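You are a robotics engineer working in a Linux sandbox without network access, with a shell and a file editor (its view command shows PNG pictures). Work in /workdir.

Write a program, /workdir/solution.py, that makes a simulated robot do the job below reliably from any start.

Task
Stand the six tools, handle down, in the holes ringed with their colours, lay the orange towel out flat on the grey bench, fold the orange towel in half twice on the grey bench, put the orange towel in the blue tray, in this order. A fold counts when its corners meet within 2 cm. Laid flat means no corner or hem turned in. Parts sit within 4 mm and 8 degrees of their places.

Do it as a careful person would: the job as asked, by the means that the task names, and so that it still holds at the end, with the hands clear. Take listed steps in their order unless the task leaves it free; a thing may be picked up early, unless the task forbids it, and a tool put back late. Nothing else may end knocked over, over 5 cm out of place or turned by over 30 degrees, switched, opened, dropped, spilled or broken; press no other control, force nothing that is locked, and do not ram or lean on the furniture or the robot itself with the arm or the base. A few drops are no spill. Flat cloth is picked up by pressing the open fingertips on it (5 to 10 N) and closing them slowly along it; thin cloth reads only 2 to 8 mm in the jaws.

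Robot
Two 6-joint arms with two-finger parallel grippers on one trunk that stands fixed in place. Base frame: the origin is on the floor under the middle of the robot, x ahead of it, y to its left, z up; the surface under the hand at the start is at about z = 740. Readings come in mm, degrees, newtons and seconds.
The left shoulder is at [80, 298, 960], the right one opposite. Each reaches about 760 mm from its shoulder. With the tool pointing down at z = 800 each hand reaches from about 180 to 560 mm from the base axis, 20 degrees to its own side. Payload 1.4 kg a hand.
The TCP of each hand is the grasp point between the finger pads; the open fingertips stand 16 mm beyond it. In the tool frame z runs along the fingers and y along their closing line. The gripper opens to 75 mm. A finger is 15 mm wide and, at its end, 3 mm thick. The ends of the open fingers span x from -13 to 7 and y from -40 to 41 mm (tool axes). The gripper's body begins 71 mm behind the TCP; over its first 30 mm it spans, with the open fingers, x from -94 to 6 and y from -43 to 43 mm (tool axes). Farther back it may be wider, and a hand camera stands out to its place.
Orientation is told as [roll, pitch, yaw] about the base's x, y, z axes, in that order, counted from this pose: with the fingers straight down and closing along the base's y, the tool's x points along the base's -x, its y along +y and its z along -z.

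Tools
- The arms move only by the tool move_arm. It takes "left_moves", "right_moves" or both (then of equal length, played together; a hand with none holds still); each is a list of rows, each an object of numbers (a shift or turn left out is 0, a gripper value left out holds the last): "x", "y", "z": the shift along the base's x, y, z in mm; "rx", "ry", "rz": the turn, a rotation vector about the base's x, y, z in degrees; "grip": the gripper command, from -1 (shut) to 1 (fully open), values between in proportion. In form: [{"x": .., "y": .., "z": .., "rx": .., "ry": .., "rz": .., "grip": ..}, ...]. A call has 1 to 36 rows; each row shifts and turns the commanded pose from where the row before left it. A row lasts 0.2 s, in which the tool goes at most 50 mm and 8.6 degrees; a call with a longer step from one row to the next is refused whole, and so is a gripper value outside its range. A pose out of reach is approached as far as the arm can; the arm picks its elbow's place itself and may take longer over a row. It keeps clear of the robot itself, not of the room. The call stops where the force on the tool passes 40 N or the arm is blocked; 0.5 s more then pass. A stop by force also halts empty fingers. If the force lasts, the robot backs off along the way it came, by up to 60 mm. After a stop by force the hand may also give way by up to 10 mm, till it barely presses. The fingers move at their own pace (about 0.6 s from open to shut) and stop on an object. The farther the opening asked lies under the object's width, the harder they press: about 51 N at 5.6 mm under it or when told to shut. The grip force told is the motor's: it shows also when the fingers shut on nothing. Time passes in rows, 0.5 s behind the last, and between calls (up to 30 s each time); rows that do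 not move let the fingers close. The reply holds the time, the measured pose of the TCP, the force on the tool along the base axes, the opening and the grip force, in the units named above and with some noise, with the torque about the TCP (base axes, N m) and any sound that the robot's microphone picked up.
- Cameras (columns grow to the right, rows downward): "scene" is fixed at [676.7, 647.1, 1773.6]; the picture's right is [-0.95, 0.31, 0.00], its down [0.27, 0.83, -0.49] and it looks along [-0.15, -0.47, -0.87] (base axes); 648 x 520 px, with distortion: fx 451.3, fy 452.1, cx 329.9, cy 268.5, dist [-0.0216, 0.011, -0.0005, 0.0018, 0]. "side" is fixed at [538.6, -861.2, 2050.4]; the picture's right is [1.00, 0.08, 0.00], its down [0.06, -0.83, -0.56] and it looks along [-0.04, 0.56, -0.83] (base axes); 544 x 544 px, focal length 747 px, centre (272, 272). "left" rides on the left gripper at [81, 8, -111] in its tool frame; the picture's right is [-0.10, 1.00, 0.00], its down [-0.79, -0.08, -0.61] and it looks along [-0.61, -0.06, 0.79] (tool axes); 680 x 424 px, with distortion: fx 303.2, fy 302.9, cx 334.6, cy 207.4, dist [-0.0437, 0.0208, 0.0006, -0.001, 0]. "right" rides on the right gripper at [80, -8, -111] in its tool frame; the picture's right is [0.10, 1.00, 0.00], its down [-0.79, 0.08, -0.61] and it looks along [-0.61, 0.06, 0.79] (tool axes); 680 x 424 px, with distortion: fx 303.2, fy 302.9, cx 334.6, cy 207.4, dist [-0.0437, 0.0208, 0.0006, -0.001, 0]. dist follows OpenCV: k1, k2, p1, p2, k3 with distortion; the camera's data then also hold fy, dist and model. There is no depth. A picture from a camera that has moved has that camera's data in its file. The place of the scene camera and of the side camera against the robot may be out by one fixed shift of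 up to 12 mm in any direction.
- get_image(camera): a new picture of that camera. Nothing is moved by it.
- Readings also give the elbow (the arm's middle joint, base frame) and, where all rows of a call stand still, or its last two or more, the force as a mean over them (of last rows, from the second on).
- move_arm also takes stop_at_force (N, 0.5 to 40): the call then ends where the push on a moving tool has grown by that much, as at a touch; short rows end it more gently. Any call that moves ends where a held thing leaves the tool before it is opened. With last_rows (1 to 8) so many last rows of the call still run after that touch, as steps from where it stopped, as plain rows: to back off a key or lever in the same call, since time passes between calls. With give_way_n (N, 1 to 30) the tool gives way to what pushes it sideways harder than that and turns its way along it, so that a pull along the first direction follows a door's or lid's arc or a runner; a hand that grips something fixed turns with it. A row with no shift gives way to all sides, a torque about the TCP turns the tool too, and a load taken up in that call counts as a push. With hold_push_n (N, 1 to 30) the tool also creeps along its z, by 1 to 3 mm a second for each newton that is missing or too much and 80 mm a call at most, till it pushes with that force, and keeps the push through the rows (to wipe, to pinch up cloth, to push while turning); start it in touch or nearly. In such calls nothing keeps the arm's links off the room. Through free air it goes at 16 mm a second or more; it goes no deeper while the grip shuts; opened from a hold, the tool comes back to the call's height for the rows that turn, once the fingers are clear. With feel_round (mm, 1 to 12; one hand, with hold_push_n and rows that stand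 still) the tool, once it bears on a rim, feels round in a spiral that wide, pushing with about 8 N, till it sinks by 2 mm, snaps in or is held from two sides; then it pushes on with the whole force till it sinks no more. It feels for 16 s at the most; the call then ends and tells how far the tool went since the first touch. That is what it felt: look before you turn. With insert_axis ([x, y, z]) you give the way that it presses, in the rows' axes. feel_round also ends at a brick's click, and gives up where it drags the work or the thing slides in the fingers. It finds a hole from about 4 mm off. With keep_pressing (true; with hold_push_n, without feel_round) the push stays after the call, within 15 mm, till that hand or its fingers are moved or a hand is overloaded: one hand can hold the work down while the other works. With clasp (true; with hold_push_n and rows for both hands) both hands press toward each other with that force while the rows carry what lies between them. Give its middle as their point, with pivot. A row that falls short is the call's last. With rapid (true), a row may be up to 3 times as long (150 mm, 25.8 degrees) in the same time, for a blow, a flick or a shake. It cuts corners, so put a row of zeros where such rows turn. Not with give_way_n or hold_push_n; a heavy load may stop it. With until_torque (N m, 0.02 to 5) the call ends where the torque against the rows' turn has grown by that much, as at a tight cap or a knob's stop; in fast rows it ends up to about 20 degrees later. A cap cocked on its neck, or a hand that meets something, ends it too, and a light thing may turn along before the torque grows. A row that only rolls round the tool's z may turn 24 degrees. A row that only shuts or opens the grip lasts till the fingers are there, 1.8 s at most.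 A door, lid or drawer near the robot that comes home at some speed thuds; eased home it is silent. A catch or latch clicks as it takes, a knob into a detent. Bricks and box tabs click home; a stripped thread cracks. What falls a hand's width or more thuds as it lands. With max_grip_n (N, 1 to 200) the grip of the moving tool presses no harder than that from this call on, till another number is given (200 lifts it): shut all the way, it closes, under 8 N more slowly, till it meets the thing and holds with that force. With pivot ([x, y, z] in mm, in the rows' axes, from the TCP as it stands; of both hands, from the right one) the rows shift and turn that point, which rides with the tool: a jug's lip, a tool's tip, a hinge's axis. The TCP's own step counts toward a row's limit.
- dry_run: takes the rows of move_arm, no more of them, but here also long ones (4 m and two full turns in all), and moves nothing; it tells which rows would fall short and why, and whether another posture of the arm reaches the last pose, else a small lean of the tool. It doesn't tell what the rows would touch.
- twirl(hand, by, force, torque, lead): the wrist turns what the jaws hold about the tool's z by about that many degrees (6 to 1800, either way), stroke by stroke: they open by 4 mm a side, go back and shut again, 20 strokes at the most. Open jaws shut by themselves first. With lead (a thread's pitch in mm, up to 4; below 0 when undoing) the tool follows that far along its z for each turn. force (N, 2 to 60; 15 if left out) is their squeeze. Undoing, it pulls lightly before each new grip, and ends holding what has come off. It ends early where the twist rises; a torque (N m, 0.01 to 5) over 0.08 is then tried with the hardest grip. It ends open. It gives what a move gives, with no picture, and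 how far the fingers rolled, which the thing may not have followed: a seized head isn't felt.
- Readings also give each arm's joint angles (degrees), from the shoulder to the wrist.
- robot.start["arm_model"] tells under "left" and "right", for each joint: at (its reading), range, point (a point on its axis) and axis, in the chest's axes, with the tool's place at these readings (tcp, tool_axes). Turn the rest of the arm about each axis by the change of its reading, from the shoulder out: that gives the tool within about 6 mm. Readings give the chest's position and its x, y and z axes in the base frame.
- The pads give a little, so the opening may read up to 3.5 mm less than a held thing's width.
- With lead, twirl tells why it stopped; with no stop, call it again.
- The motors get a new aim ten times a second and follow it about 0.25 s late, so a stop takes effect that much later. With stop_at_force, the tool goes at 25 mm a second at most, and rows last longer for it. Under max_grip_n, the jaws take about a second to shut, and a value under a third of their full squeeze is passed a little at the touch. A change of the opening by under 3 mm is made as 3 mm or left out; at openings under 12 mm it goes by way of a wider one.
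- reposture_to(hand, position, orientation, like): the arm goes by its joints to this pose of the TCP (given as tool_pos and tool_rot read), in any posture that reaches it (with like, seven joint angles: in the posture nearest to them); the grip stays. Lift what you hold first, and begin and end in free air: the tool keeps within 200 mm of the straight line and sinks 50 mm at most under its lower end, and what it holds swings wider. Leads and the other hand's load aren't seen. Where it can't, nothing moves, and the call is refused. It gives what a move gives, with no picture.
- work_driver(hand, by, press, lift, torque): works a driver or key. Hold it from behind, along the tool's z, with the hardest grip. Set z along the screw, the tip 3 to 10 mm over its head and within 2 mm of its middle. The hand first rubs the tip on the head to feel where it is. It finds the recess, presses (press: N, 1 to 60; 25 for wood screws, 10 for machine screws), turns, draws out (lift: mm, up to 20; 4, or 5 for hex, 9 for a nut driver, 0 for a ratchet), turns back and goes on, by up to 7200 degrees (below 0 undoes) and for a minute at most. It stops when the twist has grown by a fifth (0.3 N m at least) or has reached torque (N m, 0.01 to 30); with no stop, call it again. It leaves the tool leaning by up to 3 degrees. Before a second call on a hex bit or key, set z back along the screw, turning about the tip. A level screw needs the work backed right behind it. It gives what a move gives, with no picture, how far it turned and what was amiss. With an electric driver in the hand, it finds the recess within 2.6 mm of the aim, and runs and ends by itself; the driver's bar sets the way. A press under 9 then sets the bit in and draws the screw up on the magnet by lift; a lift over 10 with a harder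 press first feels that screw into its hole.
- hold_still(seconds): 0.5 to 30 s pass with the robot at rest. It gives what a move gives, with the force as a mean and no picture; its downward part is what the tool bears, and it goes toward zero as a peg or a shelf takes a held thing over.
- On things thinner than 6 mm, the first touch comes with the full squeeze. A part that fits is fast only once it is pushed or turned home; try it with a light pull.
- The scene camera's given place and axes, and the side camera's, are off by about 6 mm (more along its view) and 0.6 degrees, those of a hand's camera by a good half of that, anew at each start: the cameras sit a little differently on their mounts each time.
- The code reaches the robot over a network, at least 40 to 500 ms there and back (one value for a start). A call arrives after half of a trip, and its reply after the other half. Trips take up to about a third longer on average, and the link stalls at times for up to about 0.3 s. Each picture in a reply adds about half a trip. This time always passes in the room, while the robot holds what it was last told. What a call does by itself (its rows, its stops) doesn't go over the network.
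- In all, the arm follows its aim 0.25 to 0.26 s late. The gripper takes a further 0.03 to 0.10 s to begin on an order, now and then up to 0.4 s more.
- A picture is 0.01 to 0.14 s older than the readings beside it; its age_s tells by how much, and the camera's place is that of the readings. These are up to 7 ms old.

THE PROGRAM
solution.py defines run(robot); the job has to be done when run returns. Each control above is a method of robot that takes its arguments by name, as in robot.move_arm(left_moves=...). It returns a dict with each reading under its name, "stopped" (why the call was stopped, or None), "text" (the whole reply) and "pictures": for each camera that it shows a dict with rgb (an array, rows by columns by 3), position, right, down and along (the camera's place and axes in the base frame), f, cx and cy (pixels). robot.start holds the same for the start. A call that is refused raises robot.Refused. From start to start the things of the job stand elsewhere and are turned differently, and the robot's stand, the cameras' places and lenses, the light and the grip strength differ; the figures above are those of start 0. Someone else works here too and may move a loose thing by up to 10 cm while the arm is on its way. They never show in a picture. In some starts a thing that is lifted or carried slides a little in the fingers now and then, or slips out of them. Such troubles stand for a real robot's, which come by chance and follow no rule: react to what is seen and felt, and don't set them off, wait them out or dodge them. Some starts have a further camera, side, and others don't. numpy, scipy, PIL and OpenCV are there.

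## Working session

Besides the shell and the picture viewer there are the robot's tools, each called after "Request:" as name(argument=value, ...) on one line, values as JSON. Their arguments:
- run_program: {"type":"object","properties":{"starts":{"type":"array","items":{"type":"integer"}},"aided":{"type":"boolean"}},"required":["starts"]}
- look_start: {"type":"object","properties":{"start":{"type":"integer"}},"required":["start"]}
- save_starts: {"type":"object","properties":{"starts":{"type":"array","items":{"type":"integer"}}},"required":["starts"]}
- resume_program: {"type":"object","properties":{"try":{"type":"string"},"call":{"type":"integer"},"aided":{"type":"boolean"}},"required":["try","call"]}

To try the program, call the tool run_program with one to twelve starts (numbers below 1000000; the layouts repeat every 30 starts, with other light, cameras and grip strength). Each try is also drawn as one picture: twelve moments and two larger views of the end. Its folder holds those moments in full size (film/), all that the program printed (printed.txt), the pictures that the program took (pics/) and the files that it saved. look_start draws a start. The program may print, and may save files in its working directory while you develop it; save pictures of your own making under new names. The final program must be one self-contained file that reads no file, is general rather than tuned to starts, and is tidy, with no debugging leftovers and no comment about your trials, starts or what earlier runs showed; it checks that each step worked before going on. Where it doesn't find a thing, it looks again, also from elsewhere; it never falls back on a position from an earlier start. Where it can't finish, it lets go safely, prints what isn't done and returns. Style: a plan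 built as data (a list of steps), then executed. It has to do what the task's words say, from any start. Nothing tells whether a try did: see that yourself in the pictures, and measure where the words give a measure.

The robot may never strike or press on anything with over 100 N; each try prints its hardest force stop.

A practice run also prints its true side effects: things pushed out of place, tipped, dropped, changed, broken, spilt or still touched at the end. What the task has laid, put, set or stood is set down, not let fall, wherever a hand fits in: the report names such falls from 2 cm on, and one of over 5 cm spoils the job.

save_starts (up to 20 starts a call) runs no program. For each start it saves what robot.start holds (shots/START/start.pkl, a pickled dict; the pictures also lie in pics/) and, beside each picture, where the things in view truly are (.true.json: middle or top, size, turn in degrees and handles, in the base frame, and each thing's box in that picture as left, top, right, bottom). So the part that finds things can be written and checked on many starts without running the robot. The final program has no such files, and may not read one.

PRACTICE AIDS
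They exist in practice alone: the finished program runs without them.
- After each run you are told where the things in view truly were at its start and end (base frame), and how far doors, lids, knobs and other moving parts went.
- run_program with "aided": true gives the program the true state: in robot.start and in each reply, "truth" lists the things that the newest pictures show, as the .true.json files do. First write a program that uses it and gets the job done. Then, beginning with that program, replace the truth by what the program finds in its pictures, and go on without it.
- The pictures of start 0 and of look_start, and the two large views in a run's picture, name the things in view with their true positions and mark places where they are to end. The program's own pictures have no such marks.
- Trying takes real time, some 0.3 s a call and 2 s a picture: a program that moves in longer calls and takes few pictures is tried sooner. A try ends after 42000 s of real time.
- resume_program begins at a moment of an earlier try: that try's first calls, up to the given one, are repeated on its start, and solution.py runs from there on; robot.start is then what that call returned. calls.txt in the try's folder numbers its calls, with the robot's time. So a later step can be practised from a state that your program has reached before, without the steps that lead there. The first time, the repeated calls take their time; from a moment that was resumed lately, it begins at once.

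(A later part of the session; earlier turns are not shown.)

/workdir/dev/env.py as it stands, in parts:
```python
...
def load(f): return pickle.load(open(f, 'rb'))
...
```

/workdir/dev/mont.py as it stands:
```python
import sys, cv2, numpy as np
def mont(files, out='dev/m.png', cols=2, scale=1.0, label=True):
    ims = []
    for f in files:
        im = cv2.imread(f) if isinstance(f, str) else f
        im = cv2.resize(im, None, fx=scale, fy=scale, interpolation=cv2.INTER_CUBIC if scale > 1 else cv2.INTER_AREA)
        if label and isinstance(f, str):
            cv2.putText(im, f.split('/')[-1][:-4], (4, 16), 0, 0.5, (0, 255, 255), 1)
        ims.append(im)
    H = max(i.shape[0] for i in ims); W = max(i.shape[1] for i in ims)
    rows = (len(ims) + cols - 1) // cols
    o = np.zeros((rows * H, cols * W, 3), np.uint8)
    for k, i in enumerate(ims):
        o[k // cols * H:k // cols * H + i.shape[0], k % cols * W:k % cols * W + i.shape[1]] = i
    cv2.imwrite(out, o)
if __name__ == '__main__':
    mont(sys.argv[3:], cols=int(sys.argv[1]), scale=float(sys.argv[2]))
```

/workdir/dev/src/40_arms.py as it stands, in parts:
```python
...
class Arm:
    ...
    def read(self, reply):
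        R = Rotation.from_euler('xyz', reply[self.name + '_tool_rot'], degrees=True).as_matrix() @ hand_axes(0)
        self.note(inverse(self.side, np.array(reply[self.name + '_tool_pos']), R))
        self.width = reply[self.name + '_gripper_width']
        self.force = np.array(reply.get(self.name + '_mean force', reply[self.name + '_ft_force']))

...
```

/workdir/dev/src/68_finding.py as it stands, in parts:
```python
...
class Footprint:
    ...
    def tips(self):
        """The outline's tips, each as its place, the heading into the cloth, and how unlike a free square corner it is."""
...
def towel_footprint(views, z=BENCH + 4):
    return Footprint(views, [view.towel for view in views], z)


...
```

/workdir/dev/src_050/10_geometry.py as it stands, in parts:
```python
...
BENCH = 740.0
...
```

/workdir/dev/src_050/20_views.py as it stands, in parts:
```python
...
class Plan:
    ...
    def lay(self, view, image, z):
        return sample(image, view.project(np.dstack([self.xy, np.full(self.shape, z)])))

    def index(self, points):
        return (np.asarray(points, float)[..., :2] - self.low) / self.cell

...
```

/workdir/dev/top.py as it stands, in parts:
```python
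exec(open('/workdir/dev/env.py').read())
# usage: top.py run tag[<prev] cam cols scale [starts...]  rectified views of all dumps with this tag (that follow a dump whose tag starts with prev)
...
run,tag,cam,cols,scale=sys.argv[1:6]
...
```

```bash
cd /workdir; grep -n -B3 "cannot get" runs/051_start3/log.txt | cut -c1-250; grep -n "workplace" runs/051_start3/log.txt | head -2; echo; awk '/held thing/{f=1} f' runs/051_start10/log.txt | grep -v "carry\|travel" | cut -c1-230 | head -40; cd dev; python3 - <<'EOF'
import subprocess,os
os.environ['BOX']='(130,-380),(730,260)'; os.environ['TIPS']='1'
subprocess.run('python3 top.py 051 tips,after any 6 0.45 3 10',shell=True)
EOF
```

```text
61- 182.4 #88   flaps right [([522, 114], 0.16), ([456, 124], 0.22), ([524, 120], 0.8)] | [[280,213,817],[366,59,743],[236,-204,758],[378,-143,748]] 0.4
62- 182.4 #88    carry {'r': '9/0/45/93 9/0/40/37'}
63- 188.3 #90    carry {'r': '8/0/34/105'}
64: 190.4 #91 TROUBLE the right hand cannot get at the towel | [[280,214,817],[368,65,743],[256,-174,743],[369,-132,748]] 0.44
--
103- 281.0 #136   flaps right [([406, -48], 0.18), ([530, 114], 0.14), ([436, 46], 0.1), ([436, -90], 0.13), ([468, 116], 0.2), ([530, 118], 0.8)] | [[275,211,813],[447,50,743],[231,-216,802],[447,-86,744]] 0.47
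104- 281.0 #136    carry {'r': '0/1/44/92 0/0/39/38'}
105- 286.8 #138    carry {'r': '-1/0/34/109'}
106: 288.8 #139 TROUBLE the right hand cannot get at the towel | [[275,213,813],[454,61,743],[208,-168,743],[451,-76,744]] 0.53
22:  68.0 #34 workplace [245.  -56.3] 121.71 -247.7
29:  93.8 #49 workplace [245.  -56.3] 121.71 -262.58

 253.8 #132   REPLY {'stopped': 'stopped in row 5 (left hand): the held thing left the tool; the commanded pose is now the measured one'}
 253.8 #132 TROUBLE the towel is not in the left hand | [[424,2,907],[414,-157,1134],[523,-161,777],[406,-76,748]] 0.16
 268.1 #140 NOT DONE lay the towel flat open 0.23 top 805.0 pairs [139. 219.  75.  84.  65. 147.] by height [[0, 0, 743], [-71, 24, 744], [111, -97, 766], [55, -34, 782]] tray ([412.0, -300.0, 755.0], -90.0)
 268.1 #140 STEP lay the towel flat
 271.4 #145    tray rs [ 425.  -297.2] 0.0 [  8. 272. 216.  80.] 0.96
 271.4 #145 workplace [259.   35.3] 221.62 -176.7
 271.4 #145   tips [(-38, 'r', [326, -132], 0.06), (5, 'r', [350, -54], 0.13), (22, 'r', [454, 4], 0.27), (54, 'l', [350, -54], 0.13)]
 281.5 #147   tip right [ 326. -132.  740.] 11.39 0.06 seen [ 334. -130.  740.] -8.86 0.31 | [[339,-52,744],[465,-110,782],[521,-173,766],[410,-76,743]] 0.23
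 286.0 #150   low [ 3.3  1.5 10.3] [-1.7 -1.6  9.6]
 289.4 #151   shut [7.7 8.2 8.1] [-3.1 -0.1  9. ] 10.6 | [[343,-46,743],[461,-111,785],[523,-176,771],[415,-75,743]] 0.22
 302.7 #155   hang 75.0 8.3 | [[410,77,1005],[465,-54,1037],[420,-23,1046],[369,-49,1037]] 0.18
 305.0 #156   thrown 2.3 8 [177.8 -47.5 283.1] | [[367,52,795],[466,-37,825],[415,-25,845],[370,-39,844]] 0.16
 312.9 #161   trail [ 289.3 -130.7  929.8] [374. -96. 740.] -144.23 0.8 91.48 | [[252,0,743],[362,-127,743],[264,-124,747],[229,-162,747]] 0.2
 312.9 #161 TROUBLE the left hand cannot get at the towel | [[252,0,743],[362,-127,743],[264,-124,747],[229,-162,747]] 0.2
 325.4 #169 NOT DONE lay the towel flat open 0.22 top 809.0 pairs [172. 133. 140.  96. 121.  26.] by height [[0, 0, 743], [117, -126, 743], [21, -131, 743], [-3, -140, 743]] tray ([412.0, -300.0, 755.0], -90.0)
 325.4 #169 STEP lay the towel flat
 328.8 #174    tray rs [ 424.5 -296. ] -0.78 [  0. 280. 216. 192.] 0.99
 328.8 #174 workplace [259.   36.5] 221.62 -175.49
 328.8 #174   tips [(-25, 'r', [380, -182], 0.11), (55, 'r', [416, -142], 0.34), (85, 'r', [262, 4], 0.3), (105, 'r', [194, -70], 0.3)]
 338.9 #176   tip right [ 380. -182.  740.] 69.01 0.11 seen [ 312. -172.  740.] 62.58 0.8 | [[252,9,743],[369,-117,743],[273,-122,743],[249,-131,743]] 0.22
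 341.9 #178   tip right [ 312. -172.  740.] 62.58 0.8 seen [ 260. -184.  740.] 58.68 0.8 | [[252,9,743],[369,-117,743],[273,-122,743],[249,-131,743]] 0.22
 346.4 #180   tip right [ 260. -184.  740.] 58.68 0.8 seen [ 256. -204.  740.] 58.26 0.8 | [[252,9,743],[369,-117,743],[273,-122,743],[249,-131,743]] 0.22
 346.4 #180 TROUBLE the right hand cannot get at the towel | [[252,9,743],[369,-117,743],[273,-122,743],[249,-131,743]] 0.22
 353.5 #185 NOT DONE lay the towel flat open 0.22 top 809.0 pairs [172. 133. 140.  96. 121.  26.] by height [[0, 0, 743], [117, -126, 743], [21, -131, 743], [-3, -140, 743]] tray ([412.0, -300.0, 755.0], -90.0)
 353.5 #185 LEFT ['lay the towel flat', 'fold the towel in half', 'fold the towel in half again', 'put the towel in the tray', 'put the tray back']
44
```

View /workdir/dev/m.png

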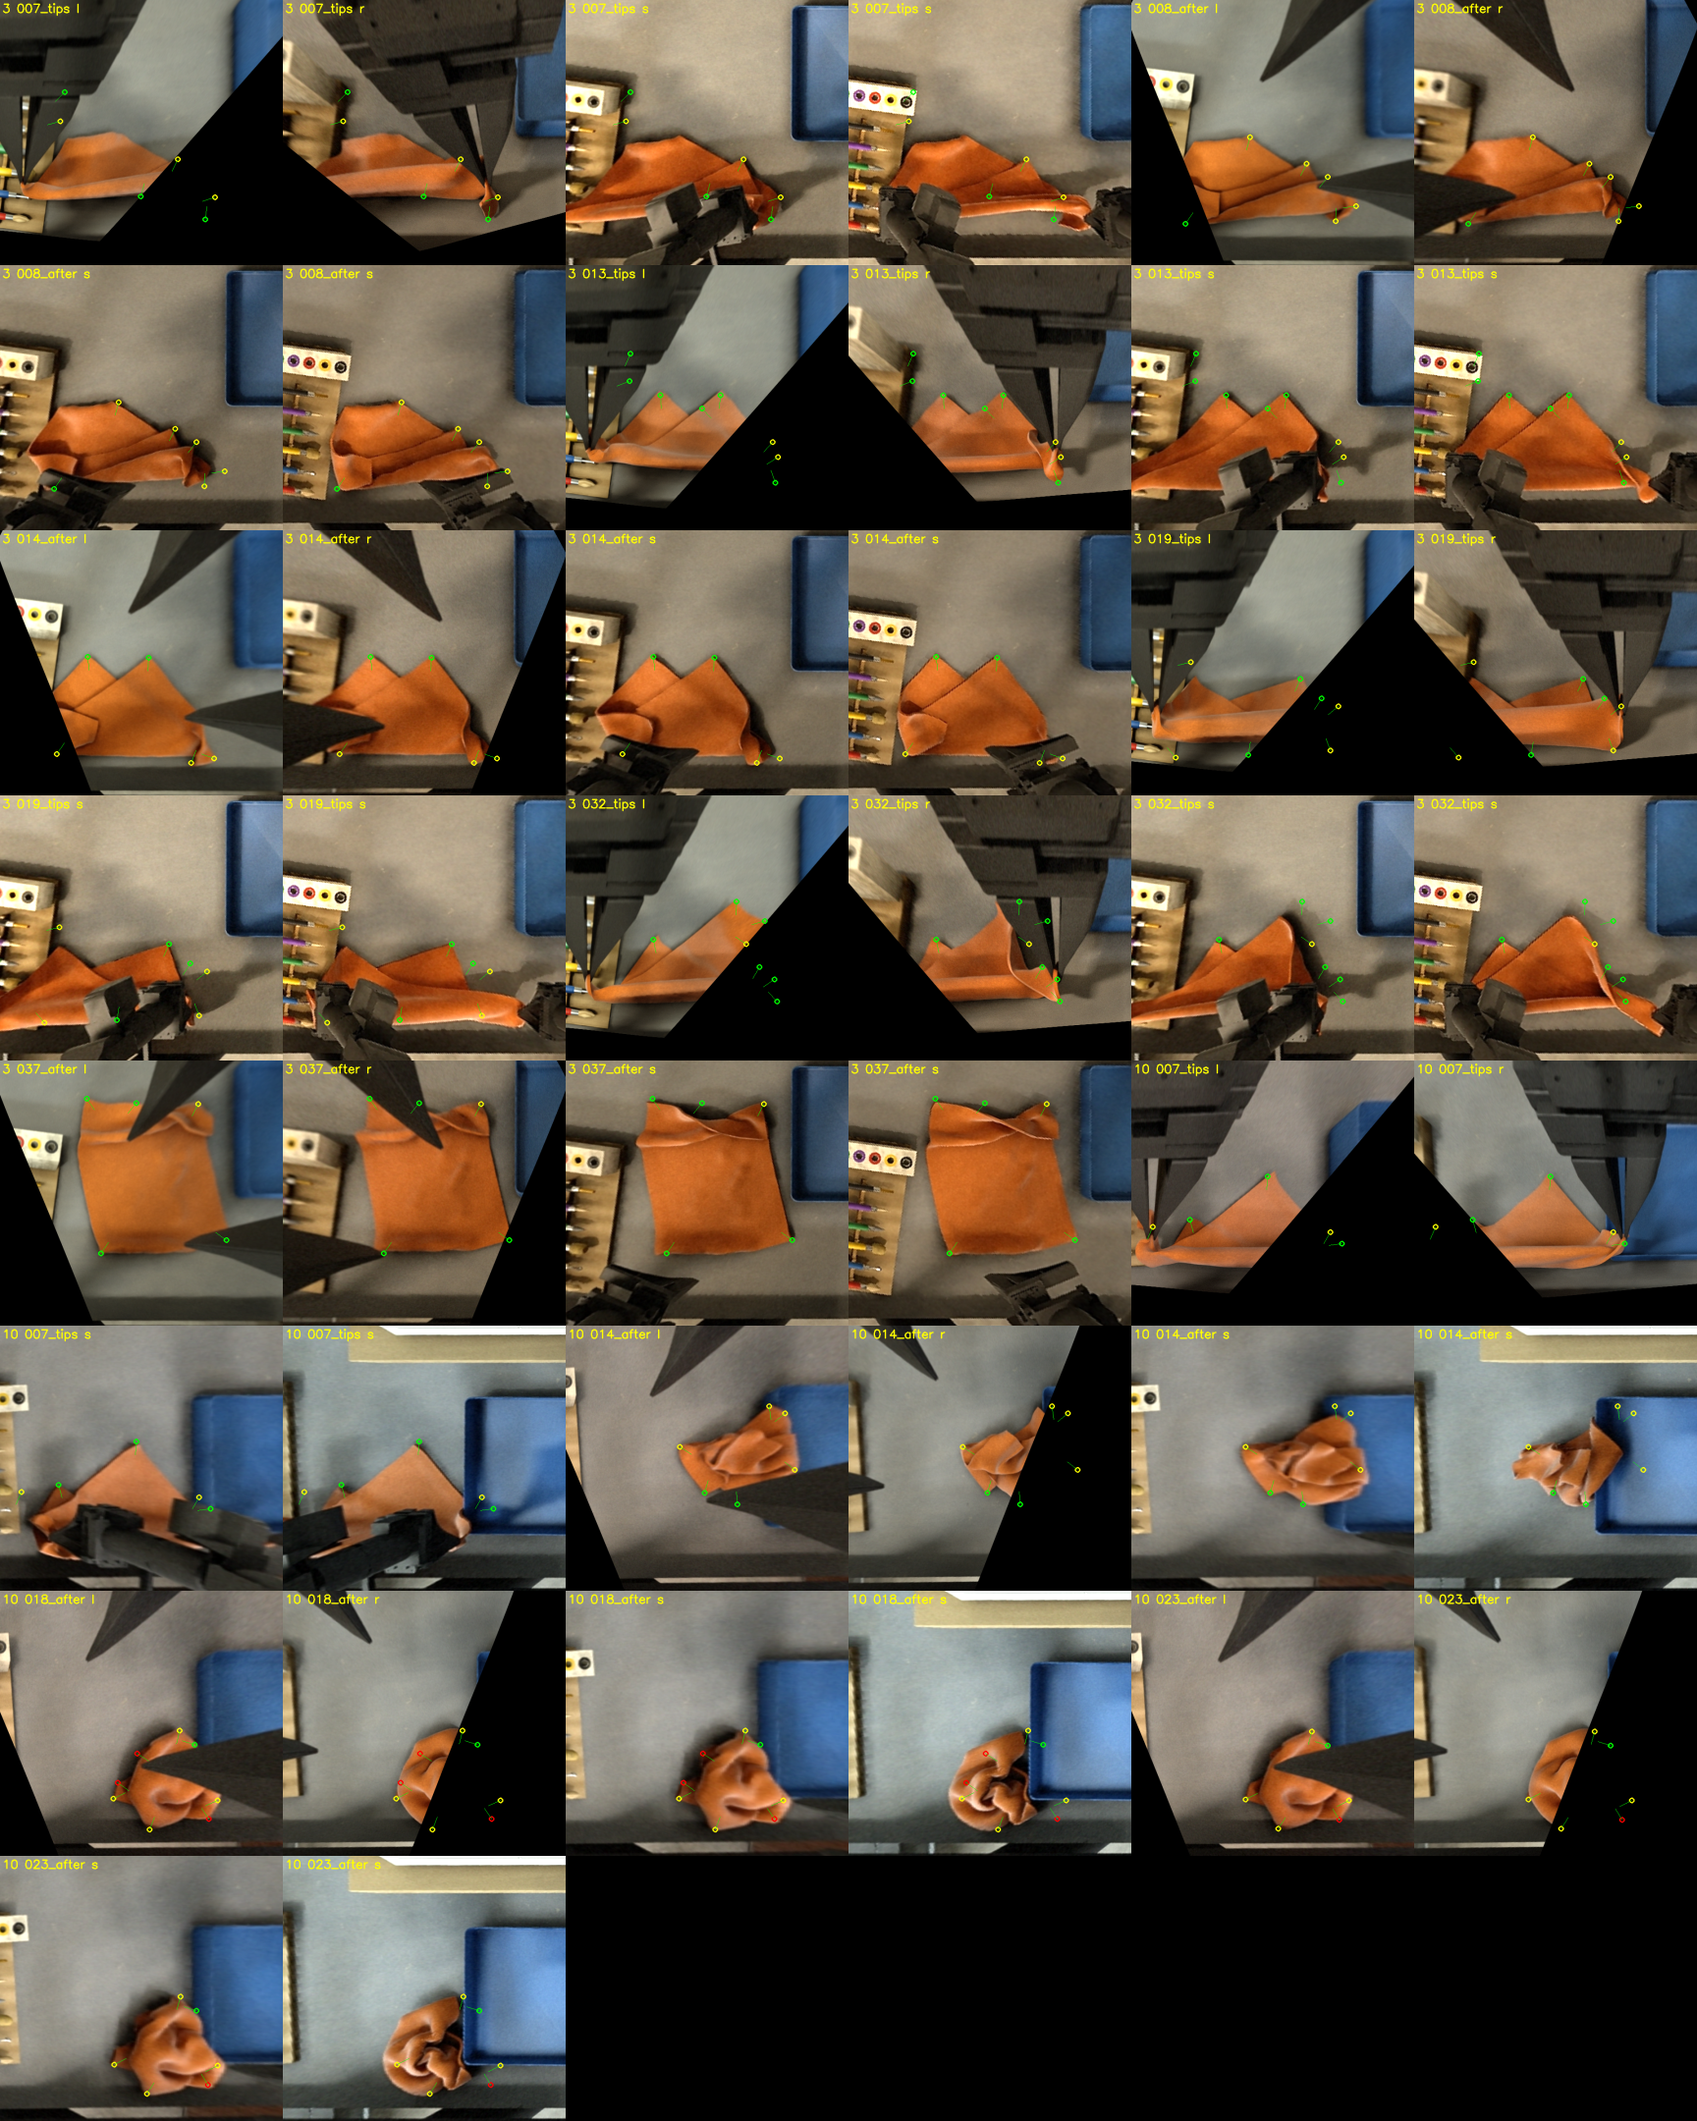

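```bash
cd /workdir; cat > dev/fp.py <<'EOF'
exec(open('/workdir/dev/env.py').read())
# usage: fp.py run start:number ...   footprint maps
ims=[]
for a in sys.argv[3:]:
    s,n=a.split(':')
    vs=load(glob.glob(f'/workdir/runs/{sys.argv[1]}_start{s}/d{int(n):03d}_*.pkl')[0])
    f=towel_footprint(vs)
    im=np.zeros((*f.plan.shape,3),np.uint8); im[f.bare]=(90,90,90); im[f.covered]=(40,120,230); im[f.covered&f.creased]=(0,60,140)
    for v in vs:
        m=f.plan.lay(v,v.towel.astype(np.float32),BENCH+4)>0.5
        cv2.drawContours(im,cv2.findContours(m.astype(np.uint8),cv2.RETR_LIST,1)[0],-1,{'left':(0,255,0),'right':(255,255,0),'scene':(255,0,255),'side':(255,255,255)}[v.name],1)
    for tip in f.tips(): cv2.circle(im,tuple(f.plan.index(tip.point)[::-1].astype(int).tolist()),3,(0,0,255),-1)
    i0,j0=f.plan.index([150,-300]).astype(int); i1,j1=f.plan.index([730,260]).astype(int)
    im=cv2.resize(im[i0:i1,j0:j1][::-1,::-1],None,fx=1.5,fy=1.5,interpolation=cv2.INTER_NEAREST)
    cv2.putText(im,a,(5,22),0,.7,(0,255,255),2); ims.append(im)
mont(ims,'/workdir/dev/m.png',int(sys.argv[2]),1)
EOF
python3 dev/fp.py 051 4 2:14 3:28 12:19 14:10 17:19 17:27 3:7 8:11
```

```text
(no output)
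```

View /workdir/dev/m.png

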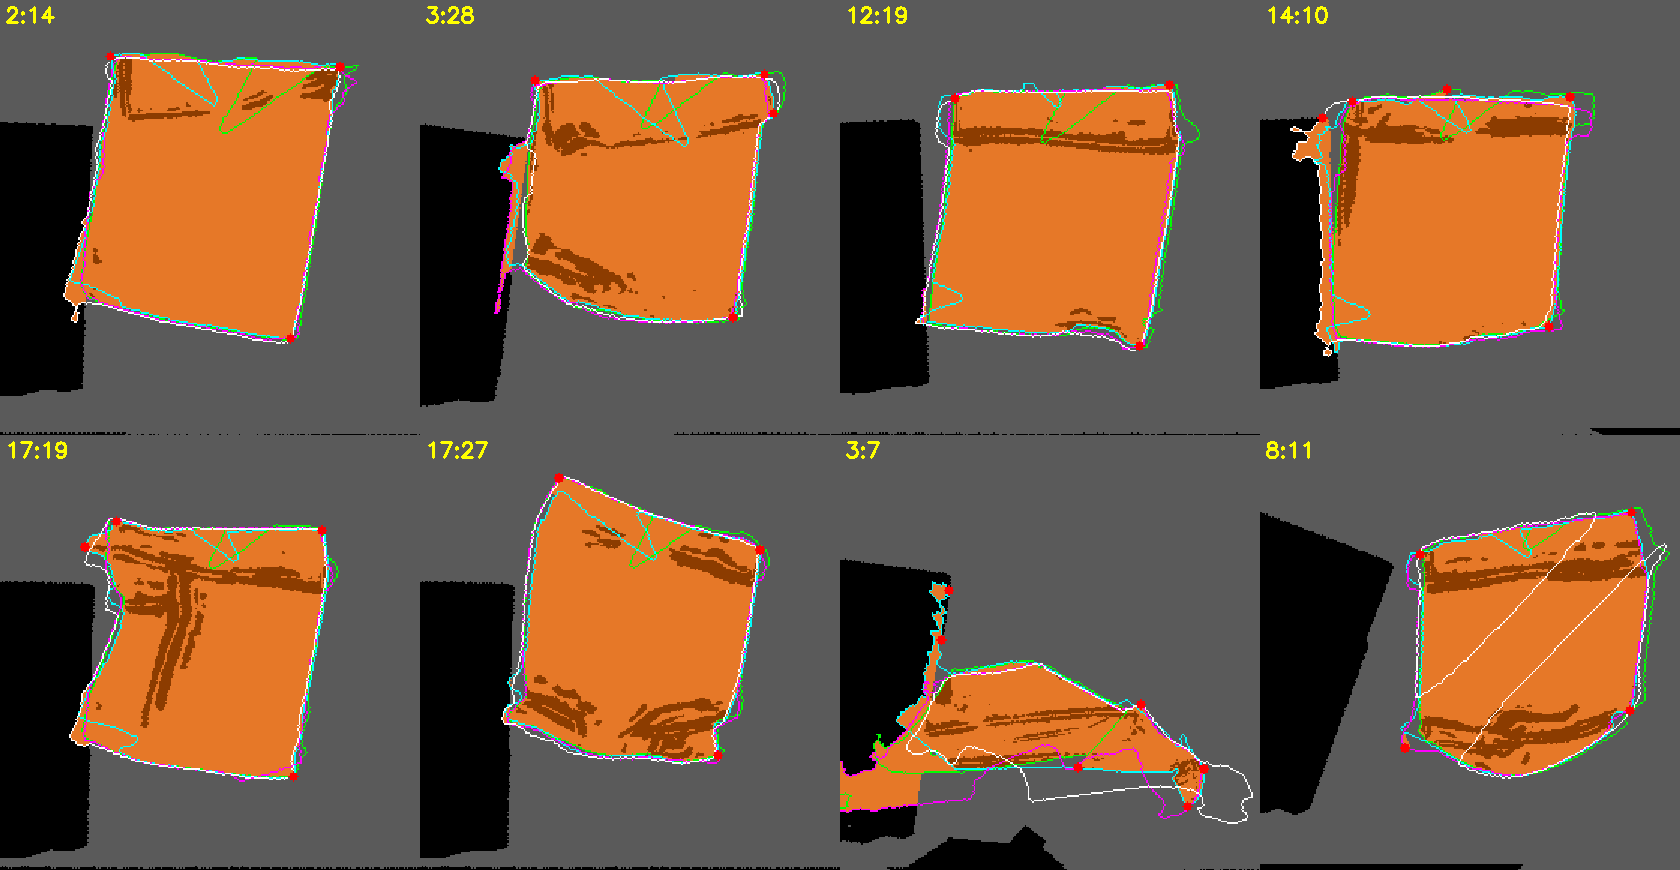

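```bash
cd /workdir; cp -r dev/src dev/src_051; cat dev/ed.py; cat dev/chain4.py; cat dev/g1.py; grep -n "def rest_pose" -A32 dev/src/50_survey.py; grep -n "def board_outline" -A6 dev/src/30_board.py; grep -n "^BOARD\|^STAND\|^TRAY\|^PLATFORM\|^BENCH" dev/src/*.py
```

```text
def sub(f,a,b,n=1):
    f='/workdir/dev/src/'+f if '/' not in f else f
    s=open(f).read(); assert a in s,(f,a); open(f,'w').write(s.replace(a,b) if n==0 else s.replace(a,b,n))
def cut(f,a,b,new):
    "replace from the start of a up to (not including) b; b=None: to the end"
    f='/workdir/dev/src/'+f if '/' not in f else f
    s=open(f).read(); i=s.index(a); j=len(s) if b is None else s.index(b,i+1); open(f,'w').write(s[:i]+new+s[j:])
from chain import *
import sys
CASES=dict(toward=dict(L=(355,402),h=420,smin=150,smax=375,end=(33,10),far=525,touch=465,K=8,slack=3,speed=90),
 away=dict(L=(335,400),h=420,smin=30,smax=250,end=(5,35),far=365,touch=290,K=7,endmin=265,speed=130),
 trail=dict(L=(420,480),h=490,smin=100,smax=340,end=(0,190),far=470,touch=380,K=8,endmin=365,speed=130),
 diag=dict(L=(190,255),h=290,smin=150,smax=310,end=(20,70),far=400,touch=300,K=6,slack=35,speed=110))
name=sys.argv[1]; c=CASES[name]; K=c['K']; L=c['L']; over=dict(L=((L[1]-L[0])/30,L[0]-365*(L[1]-L[0])/30),swing=(1.2,0))
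def build(v):
    p=v.reshape(-1,2).copy(); p[:,0]=np.clip(p[:,0],c['end'][0],c['smax']); p[0,0]=max(p[0,0],c['smin']); p[:,1]=np.clip(p[:,1],40,c['h']+15); p[0,1]=c['h']
    return np.vstack([p,p[-1:],p[-1:],rows([p[-1],np.array(c['end'])+.01],c['speed'])]),p
r=np.random.default_rng(2); A=c['smax']; h=c['h']
m=np.vstack([[(A-170,h),(A-125,h+8),(A-45,h+12),(A,h+5)][4-min(4,K-3):],np.linspace((A,h),(c['end'][0]+100,c['end'][1]+110),K-min(4,K-3)+1)[1:]]).ravel(); C=np.diag(np.full(len(m),20.**2))
for g in range(36):
    V=r.multivariate_normal(m,C,44); V[0]=m
    B=[build(v) for v in V]
    tuck,slack,touch,tilt,far,end=trial([b[0] for b in B],n=40,seed=g,**over)
    touch=np.nan_to_num(touch); tilt=np.nan_to_num(tilt)
    cost=3*tuck+np.clip(c['touch']-touch,0,80)/80+np.clip(32-tilt,0,50)/30+np.clip(far-c['far'],0,100)/60
    cost=(cost+(np.clip(slack-c['slack'],0,30)/15 if 'slack' in c else np.clip(c['endmin']-end,0,100)/60)).mean(1)
    for i,(b,v) in enumerate(zip(B,V)):
        d=np.diff(np.vstack([b[1][:1],b[1],b[1][-1:]]),axis=0); cost[i]+=np.clip(np.linalg.norm(d,axis=1)-95,0,None).sum()/40+(np.diff(d,axis=0)**2).sum()/1e5+abs(v-b[1].ravel()).sum()/300
    o=cost.argsort()[:11]; wt=np.log(11.5)-np.log(np.arange(1,12)); wt/=wt.sum(); D=V[o]-m
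    C=0.78*C+0.22*(D.T*wt)@D+np.eye(len(m))*.5; m=m+wt@D
print(name,cost[0].round(2),build(m)[1].round().astype(int).tolist())
report(['wide'],[build(m)[0]],n=400,seed=99,**over)
# offline dry run with a drawn world
exec(open('/workdir/dev/f1.py').read().split("if __name__")[0])
CHECKPOINT=lambda *a:None
def dry(s,verbose):
    global LOG
    sc,d=scene_of(s); fake(sc); rig=sc.rig; tr=d['blue tray']; W=dict(tray=Tray(level_pose(tr.get('centre',tr.get('top')),tr['yaw']+90)))
    for a in rig.arms.values(): a.q=a.joints_for(rest_pose(a)); a.aim=a.q.copy()
    A=np.array(d['orange towel']['own_corners'][2][:2]); c=np.array(d['orange towel']['centre'][:2])
    W['towel']=np.array([A,A+130*along(85)[:2],c+[0,110],c+[-90,20],c+[-50,-70],A+130*along(172)[:2]]);W['h']=6
    pics=rig.robot.start['pictures']
    def look_(n):
        v=View(n,dict(pics[n]),rig.fixed[n] if n in rig.fixed else rig.arms[n].camera()); im=np.full_like(v.rgb,100)
        g=v.on_level(np.stack(np.meshgrid(np.arange(im.shape[1]),np.arange(im.shape[0])),-1)+.5,BENCH); g1=v.on_level(np.stack(np.meshgrid(np.arange(im.shape[1]),np.arange(im.shape[0])),-1)+.5,BENCH+30)
        plan=Plan((0,-700),(1000,600),1.0)
        for poly,h,col in ((W['tray'].corners,30,(30,70,130)),(W['towel'],W['h'],(170,85,35))):
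            m=plan.fill(poly)
            for k in (0,.5,1): im[plan.read(m,g+(g1-g)*k*h/30)>.5]=col
        v.rgb=im
        if n in rig.arms: rig.arms[n].hide_gripper(v)
        return v
    rig.look=look_
    G=globals(); saved={}
    def hook(name,after=None,before=None):
        f=saved[name]=G[name]
        def g(*a,**k):
            before and before(); r=f(*a,**k); after and after(); return r
        G[name]=g
    o=lambda *p:sc.workplace+np.array(p,float)
    def tr_(): h=o(25,-170);u=along(40)[:2];v=along(130)[:2];e=h+350*u; W['towel']=np.array([e,e-70*u+70*v,h+60*u+50*v,h+60*u-50*v,e-70*u-70*v])
    def st(t,h=6): return lambda:W.update(towel=t(),h=h)
    hook('trail',before=tr_); hook('shift_tray',after=lambda:W.update(tray=Tray(sc.tray.pose)))
    hook('trade_corner',before=st(lambda:np.array([o(20,200),o(20,-200),o(240,-85),o(180,-25),o(200,57)])-[0,sc.workplace[1]]))
    hook('lay_near',after=st(lambda:rectangle(o(203,-12),2,(162,145))))
    hook('lay_far',after=st(lambda:rectangle(o(203,3),2,(204,148))))
    hook('fold_once',after=st(lambda:rectangle(o(160,-37),-2,(150,97)),12))
    hook('fold_again',after=st(lambda:rectangle(o(135,-37),-2,(75,97)),22))
    hook('put_in_tray',after=st(lambda:rectangle(sc.tray.pose[0],0,(75,97)),22))
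    saved['stretch']=st_=G['stretch']
    def stretch_(scene,y,inward,x,h):
        span=430 if inward==90 else 235
        draw(scene, side_by_side(scene, y, 215, inward, [(min(x, 200), 200), (x, h - 40)]), rest=0); draw(scene, side_by_side(scene, y, span+45, inward, [(x, h - 40)]), rest=0)
        return span
    G['stretch']=stretch_
    def pin():
        if W['h']==12: W['towel']=rectangle(o(150,-37),-2,(60,97))
    hook('pinch',after=pin)
    lines=[]; LOG=lambda *a:lines.append(' '.join(str(round(float(x),2) if isinstance(x,(float,np.floating)) else x) for x in a))
    t=time.time(); VAR.update(until=-1,diag=[0,1,2],away=[0,1],toward=[0,1,2])
    try: left=execute(sc,[Step('', lambda s: 0, None, 1)] + build_plan(sc)[6:])
    finally:
        G.update(saved)
        if verbose: print('\n'.join(l[:330] for l in lines))
    import re
    worst=[(int(m[2]),int(m[3]),k) for k,l in enumerate(lines) if 'carry' in l for m in re.findall(r'(-?\d+)/(-?\d+)/(-?\d+)/(-?\d+)',l)]
    print(s,'left',[x.name for x in left][:1],[l[:80] for l in lines if 'TROUBLE' in l],'slack',min(worst),'room',min(w[1:] for w in worst),'travel',min((float(l.split()[-1]),k) for k,l in enumerate(lines) if 'travel' in l),round(time.time()-t))
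for s in sys.argv[2:]: dry(int(s),int(sys.argv[1]))
204:def rest_pose(arm):
205-    """Raised at its own side, out of the cameras' and the other arm's way."""
206-    return np.array([260.0, 400.0 * arm.side, 1020.0]), hand_axes(25 * arm.side, 20)
207-
208-
209-def look_at(rig, arm, target, distance, swerve=0.0):
210-    """A picture of the target from above by this hand, or None if it is out of the arm's range."""
211-    pose = viewing_pose(arm, target, distance, heading(target - arm_base(arm.side)) + swerve)
212-    if pose is None:
213-        return None
214-    rig.move({arm: [raised(arm.pose, max(pose[0][2] - arm.pose[0][2], 0)), (at_height(pose[0], max(pose[0][2], BENCH + 215)), pose[1])]}, straight=False, rest=4)
215-    return rig.look(arm.name)
216-
217-
218-def withdraw(rig):
219-    """Raises both hands and takes them to their rest."""
220-    rig.move({arm: [raised(arm.pose, max(BENCH + 215 - arm.pose[0][2], 0))] for arm in rig.arms.values()}, rest=0)
221-    rig.move({arm: [rest_pose(arm)] for arm in rig.arms.values()}, straight=False, rest=3)
222-
223-
224-# Looks at the board by each hand: the place along it, the distance, the hand's heading and its roll.
225-SURVEY_SHOTS = {'left': ((-20, 330, 0, 0), (20, 260, -45, 10), (60, 250, 30, -12), (-60, 260, 85, 0), (10, 250, 70, -25), (0, 280, 110, 15)),
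226-                'right': ((-20, 430, 55, 0), (30, 380, 25, 20), (0, 380, 95, -10), (-30, 420, 75, 15), (0, 400, 45, -15), (20, 330, 65, 5))}
227-
228-
229-def locate_board(rig):
230-    """The rough frame of the board, from the fixed cameras and, if need be, from several places of the left hand."""
231-    views = [rig.look(name) for name in list(rig.fixed) + ['left']]
232-    for xy in ((430, 280), (430, 80), (560, 400), None):
233-        place, yaw, score = max((search_board(view) for view in views), key=lambda found: found[2])
234-        if score > 0.45 or xy is None and score > 0.3:
235-            return level_pose(place, yaw), views
236-        views += [view for view in [xy and look_at(rig, rig.left, at_height(xy, BENCH), 400)] if view]
23:def board_outline(grow=0.0):
24-    return np.array([[-1, -1, 0], [1, -1, 0], [1, 1, 0], [-1, 1, 0]]) * np.append(BOARD_HALF + grow, 0)
25-
26-
27-class Outline:
28-    """Model edges: points, tangents, the direction into the thing, and its colour contrast."""
29-
dev/src/10_geometry.py:13:BENCH = 740.0
dev/src/30_board.py:6:BOARD_HALF, BOARD_TOP = np.array([170.0, 110.0]), 12.0
dev/src/30_board.py:7:STAND_X, STAND_HALF, STAND_TOP = 136.2, np.array([27.0, 104.0]), 52.0
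dev/src/50_survey.py:5:PLATFORM = (0, 0, 828), (168, 435, 35)  # middle and half size of the slab that the arms stand on
dev/src/50_survey.py:6:TRAY_HALF, TRAY_WALL, TRAY_TOP, TRAY_FLOOR = np.array([150.0, 120.0]), 6.0, 30.0, 4.0
```

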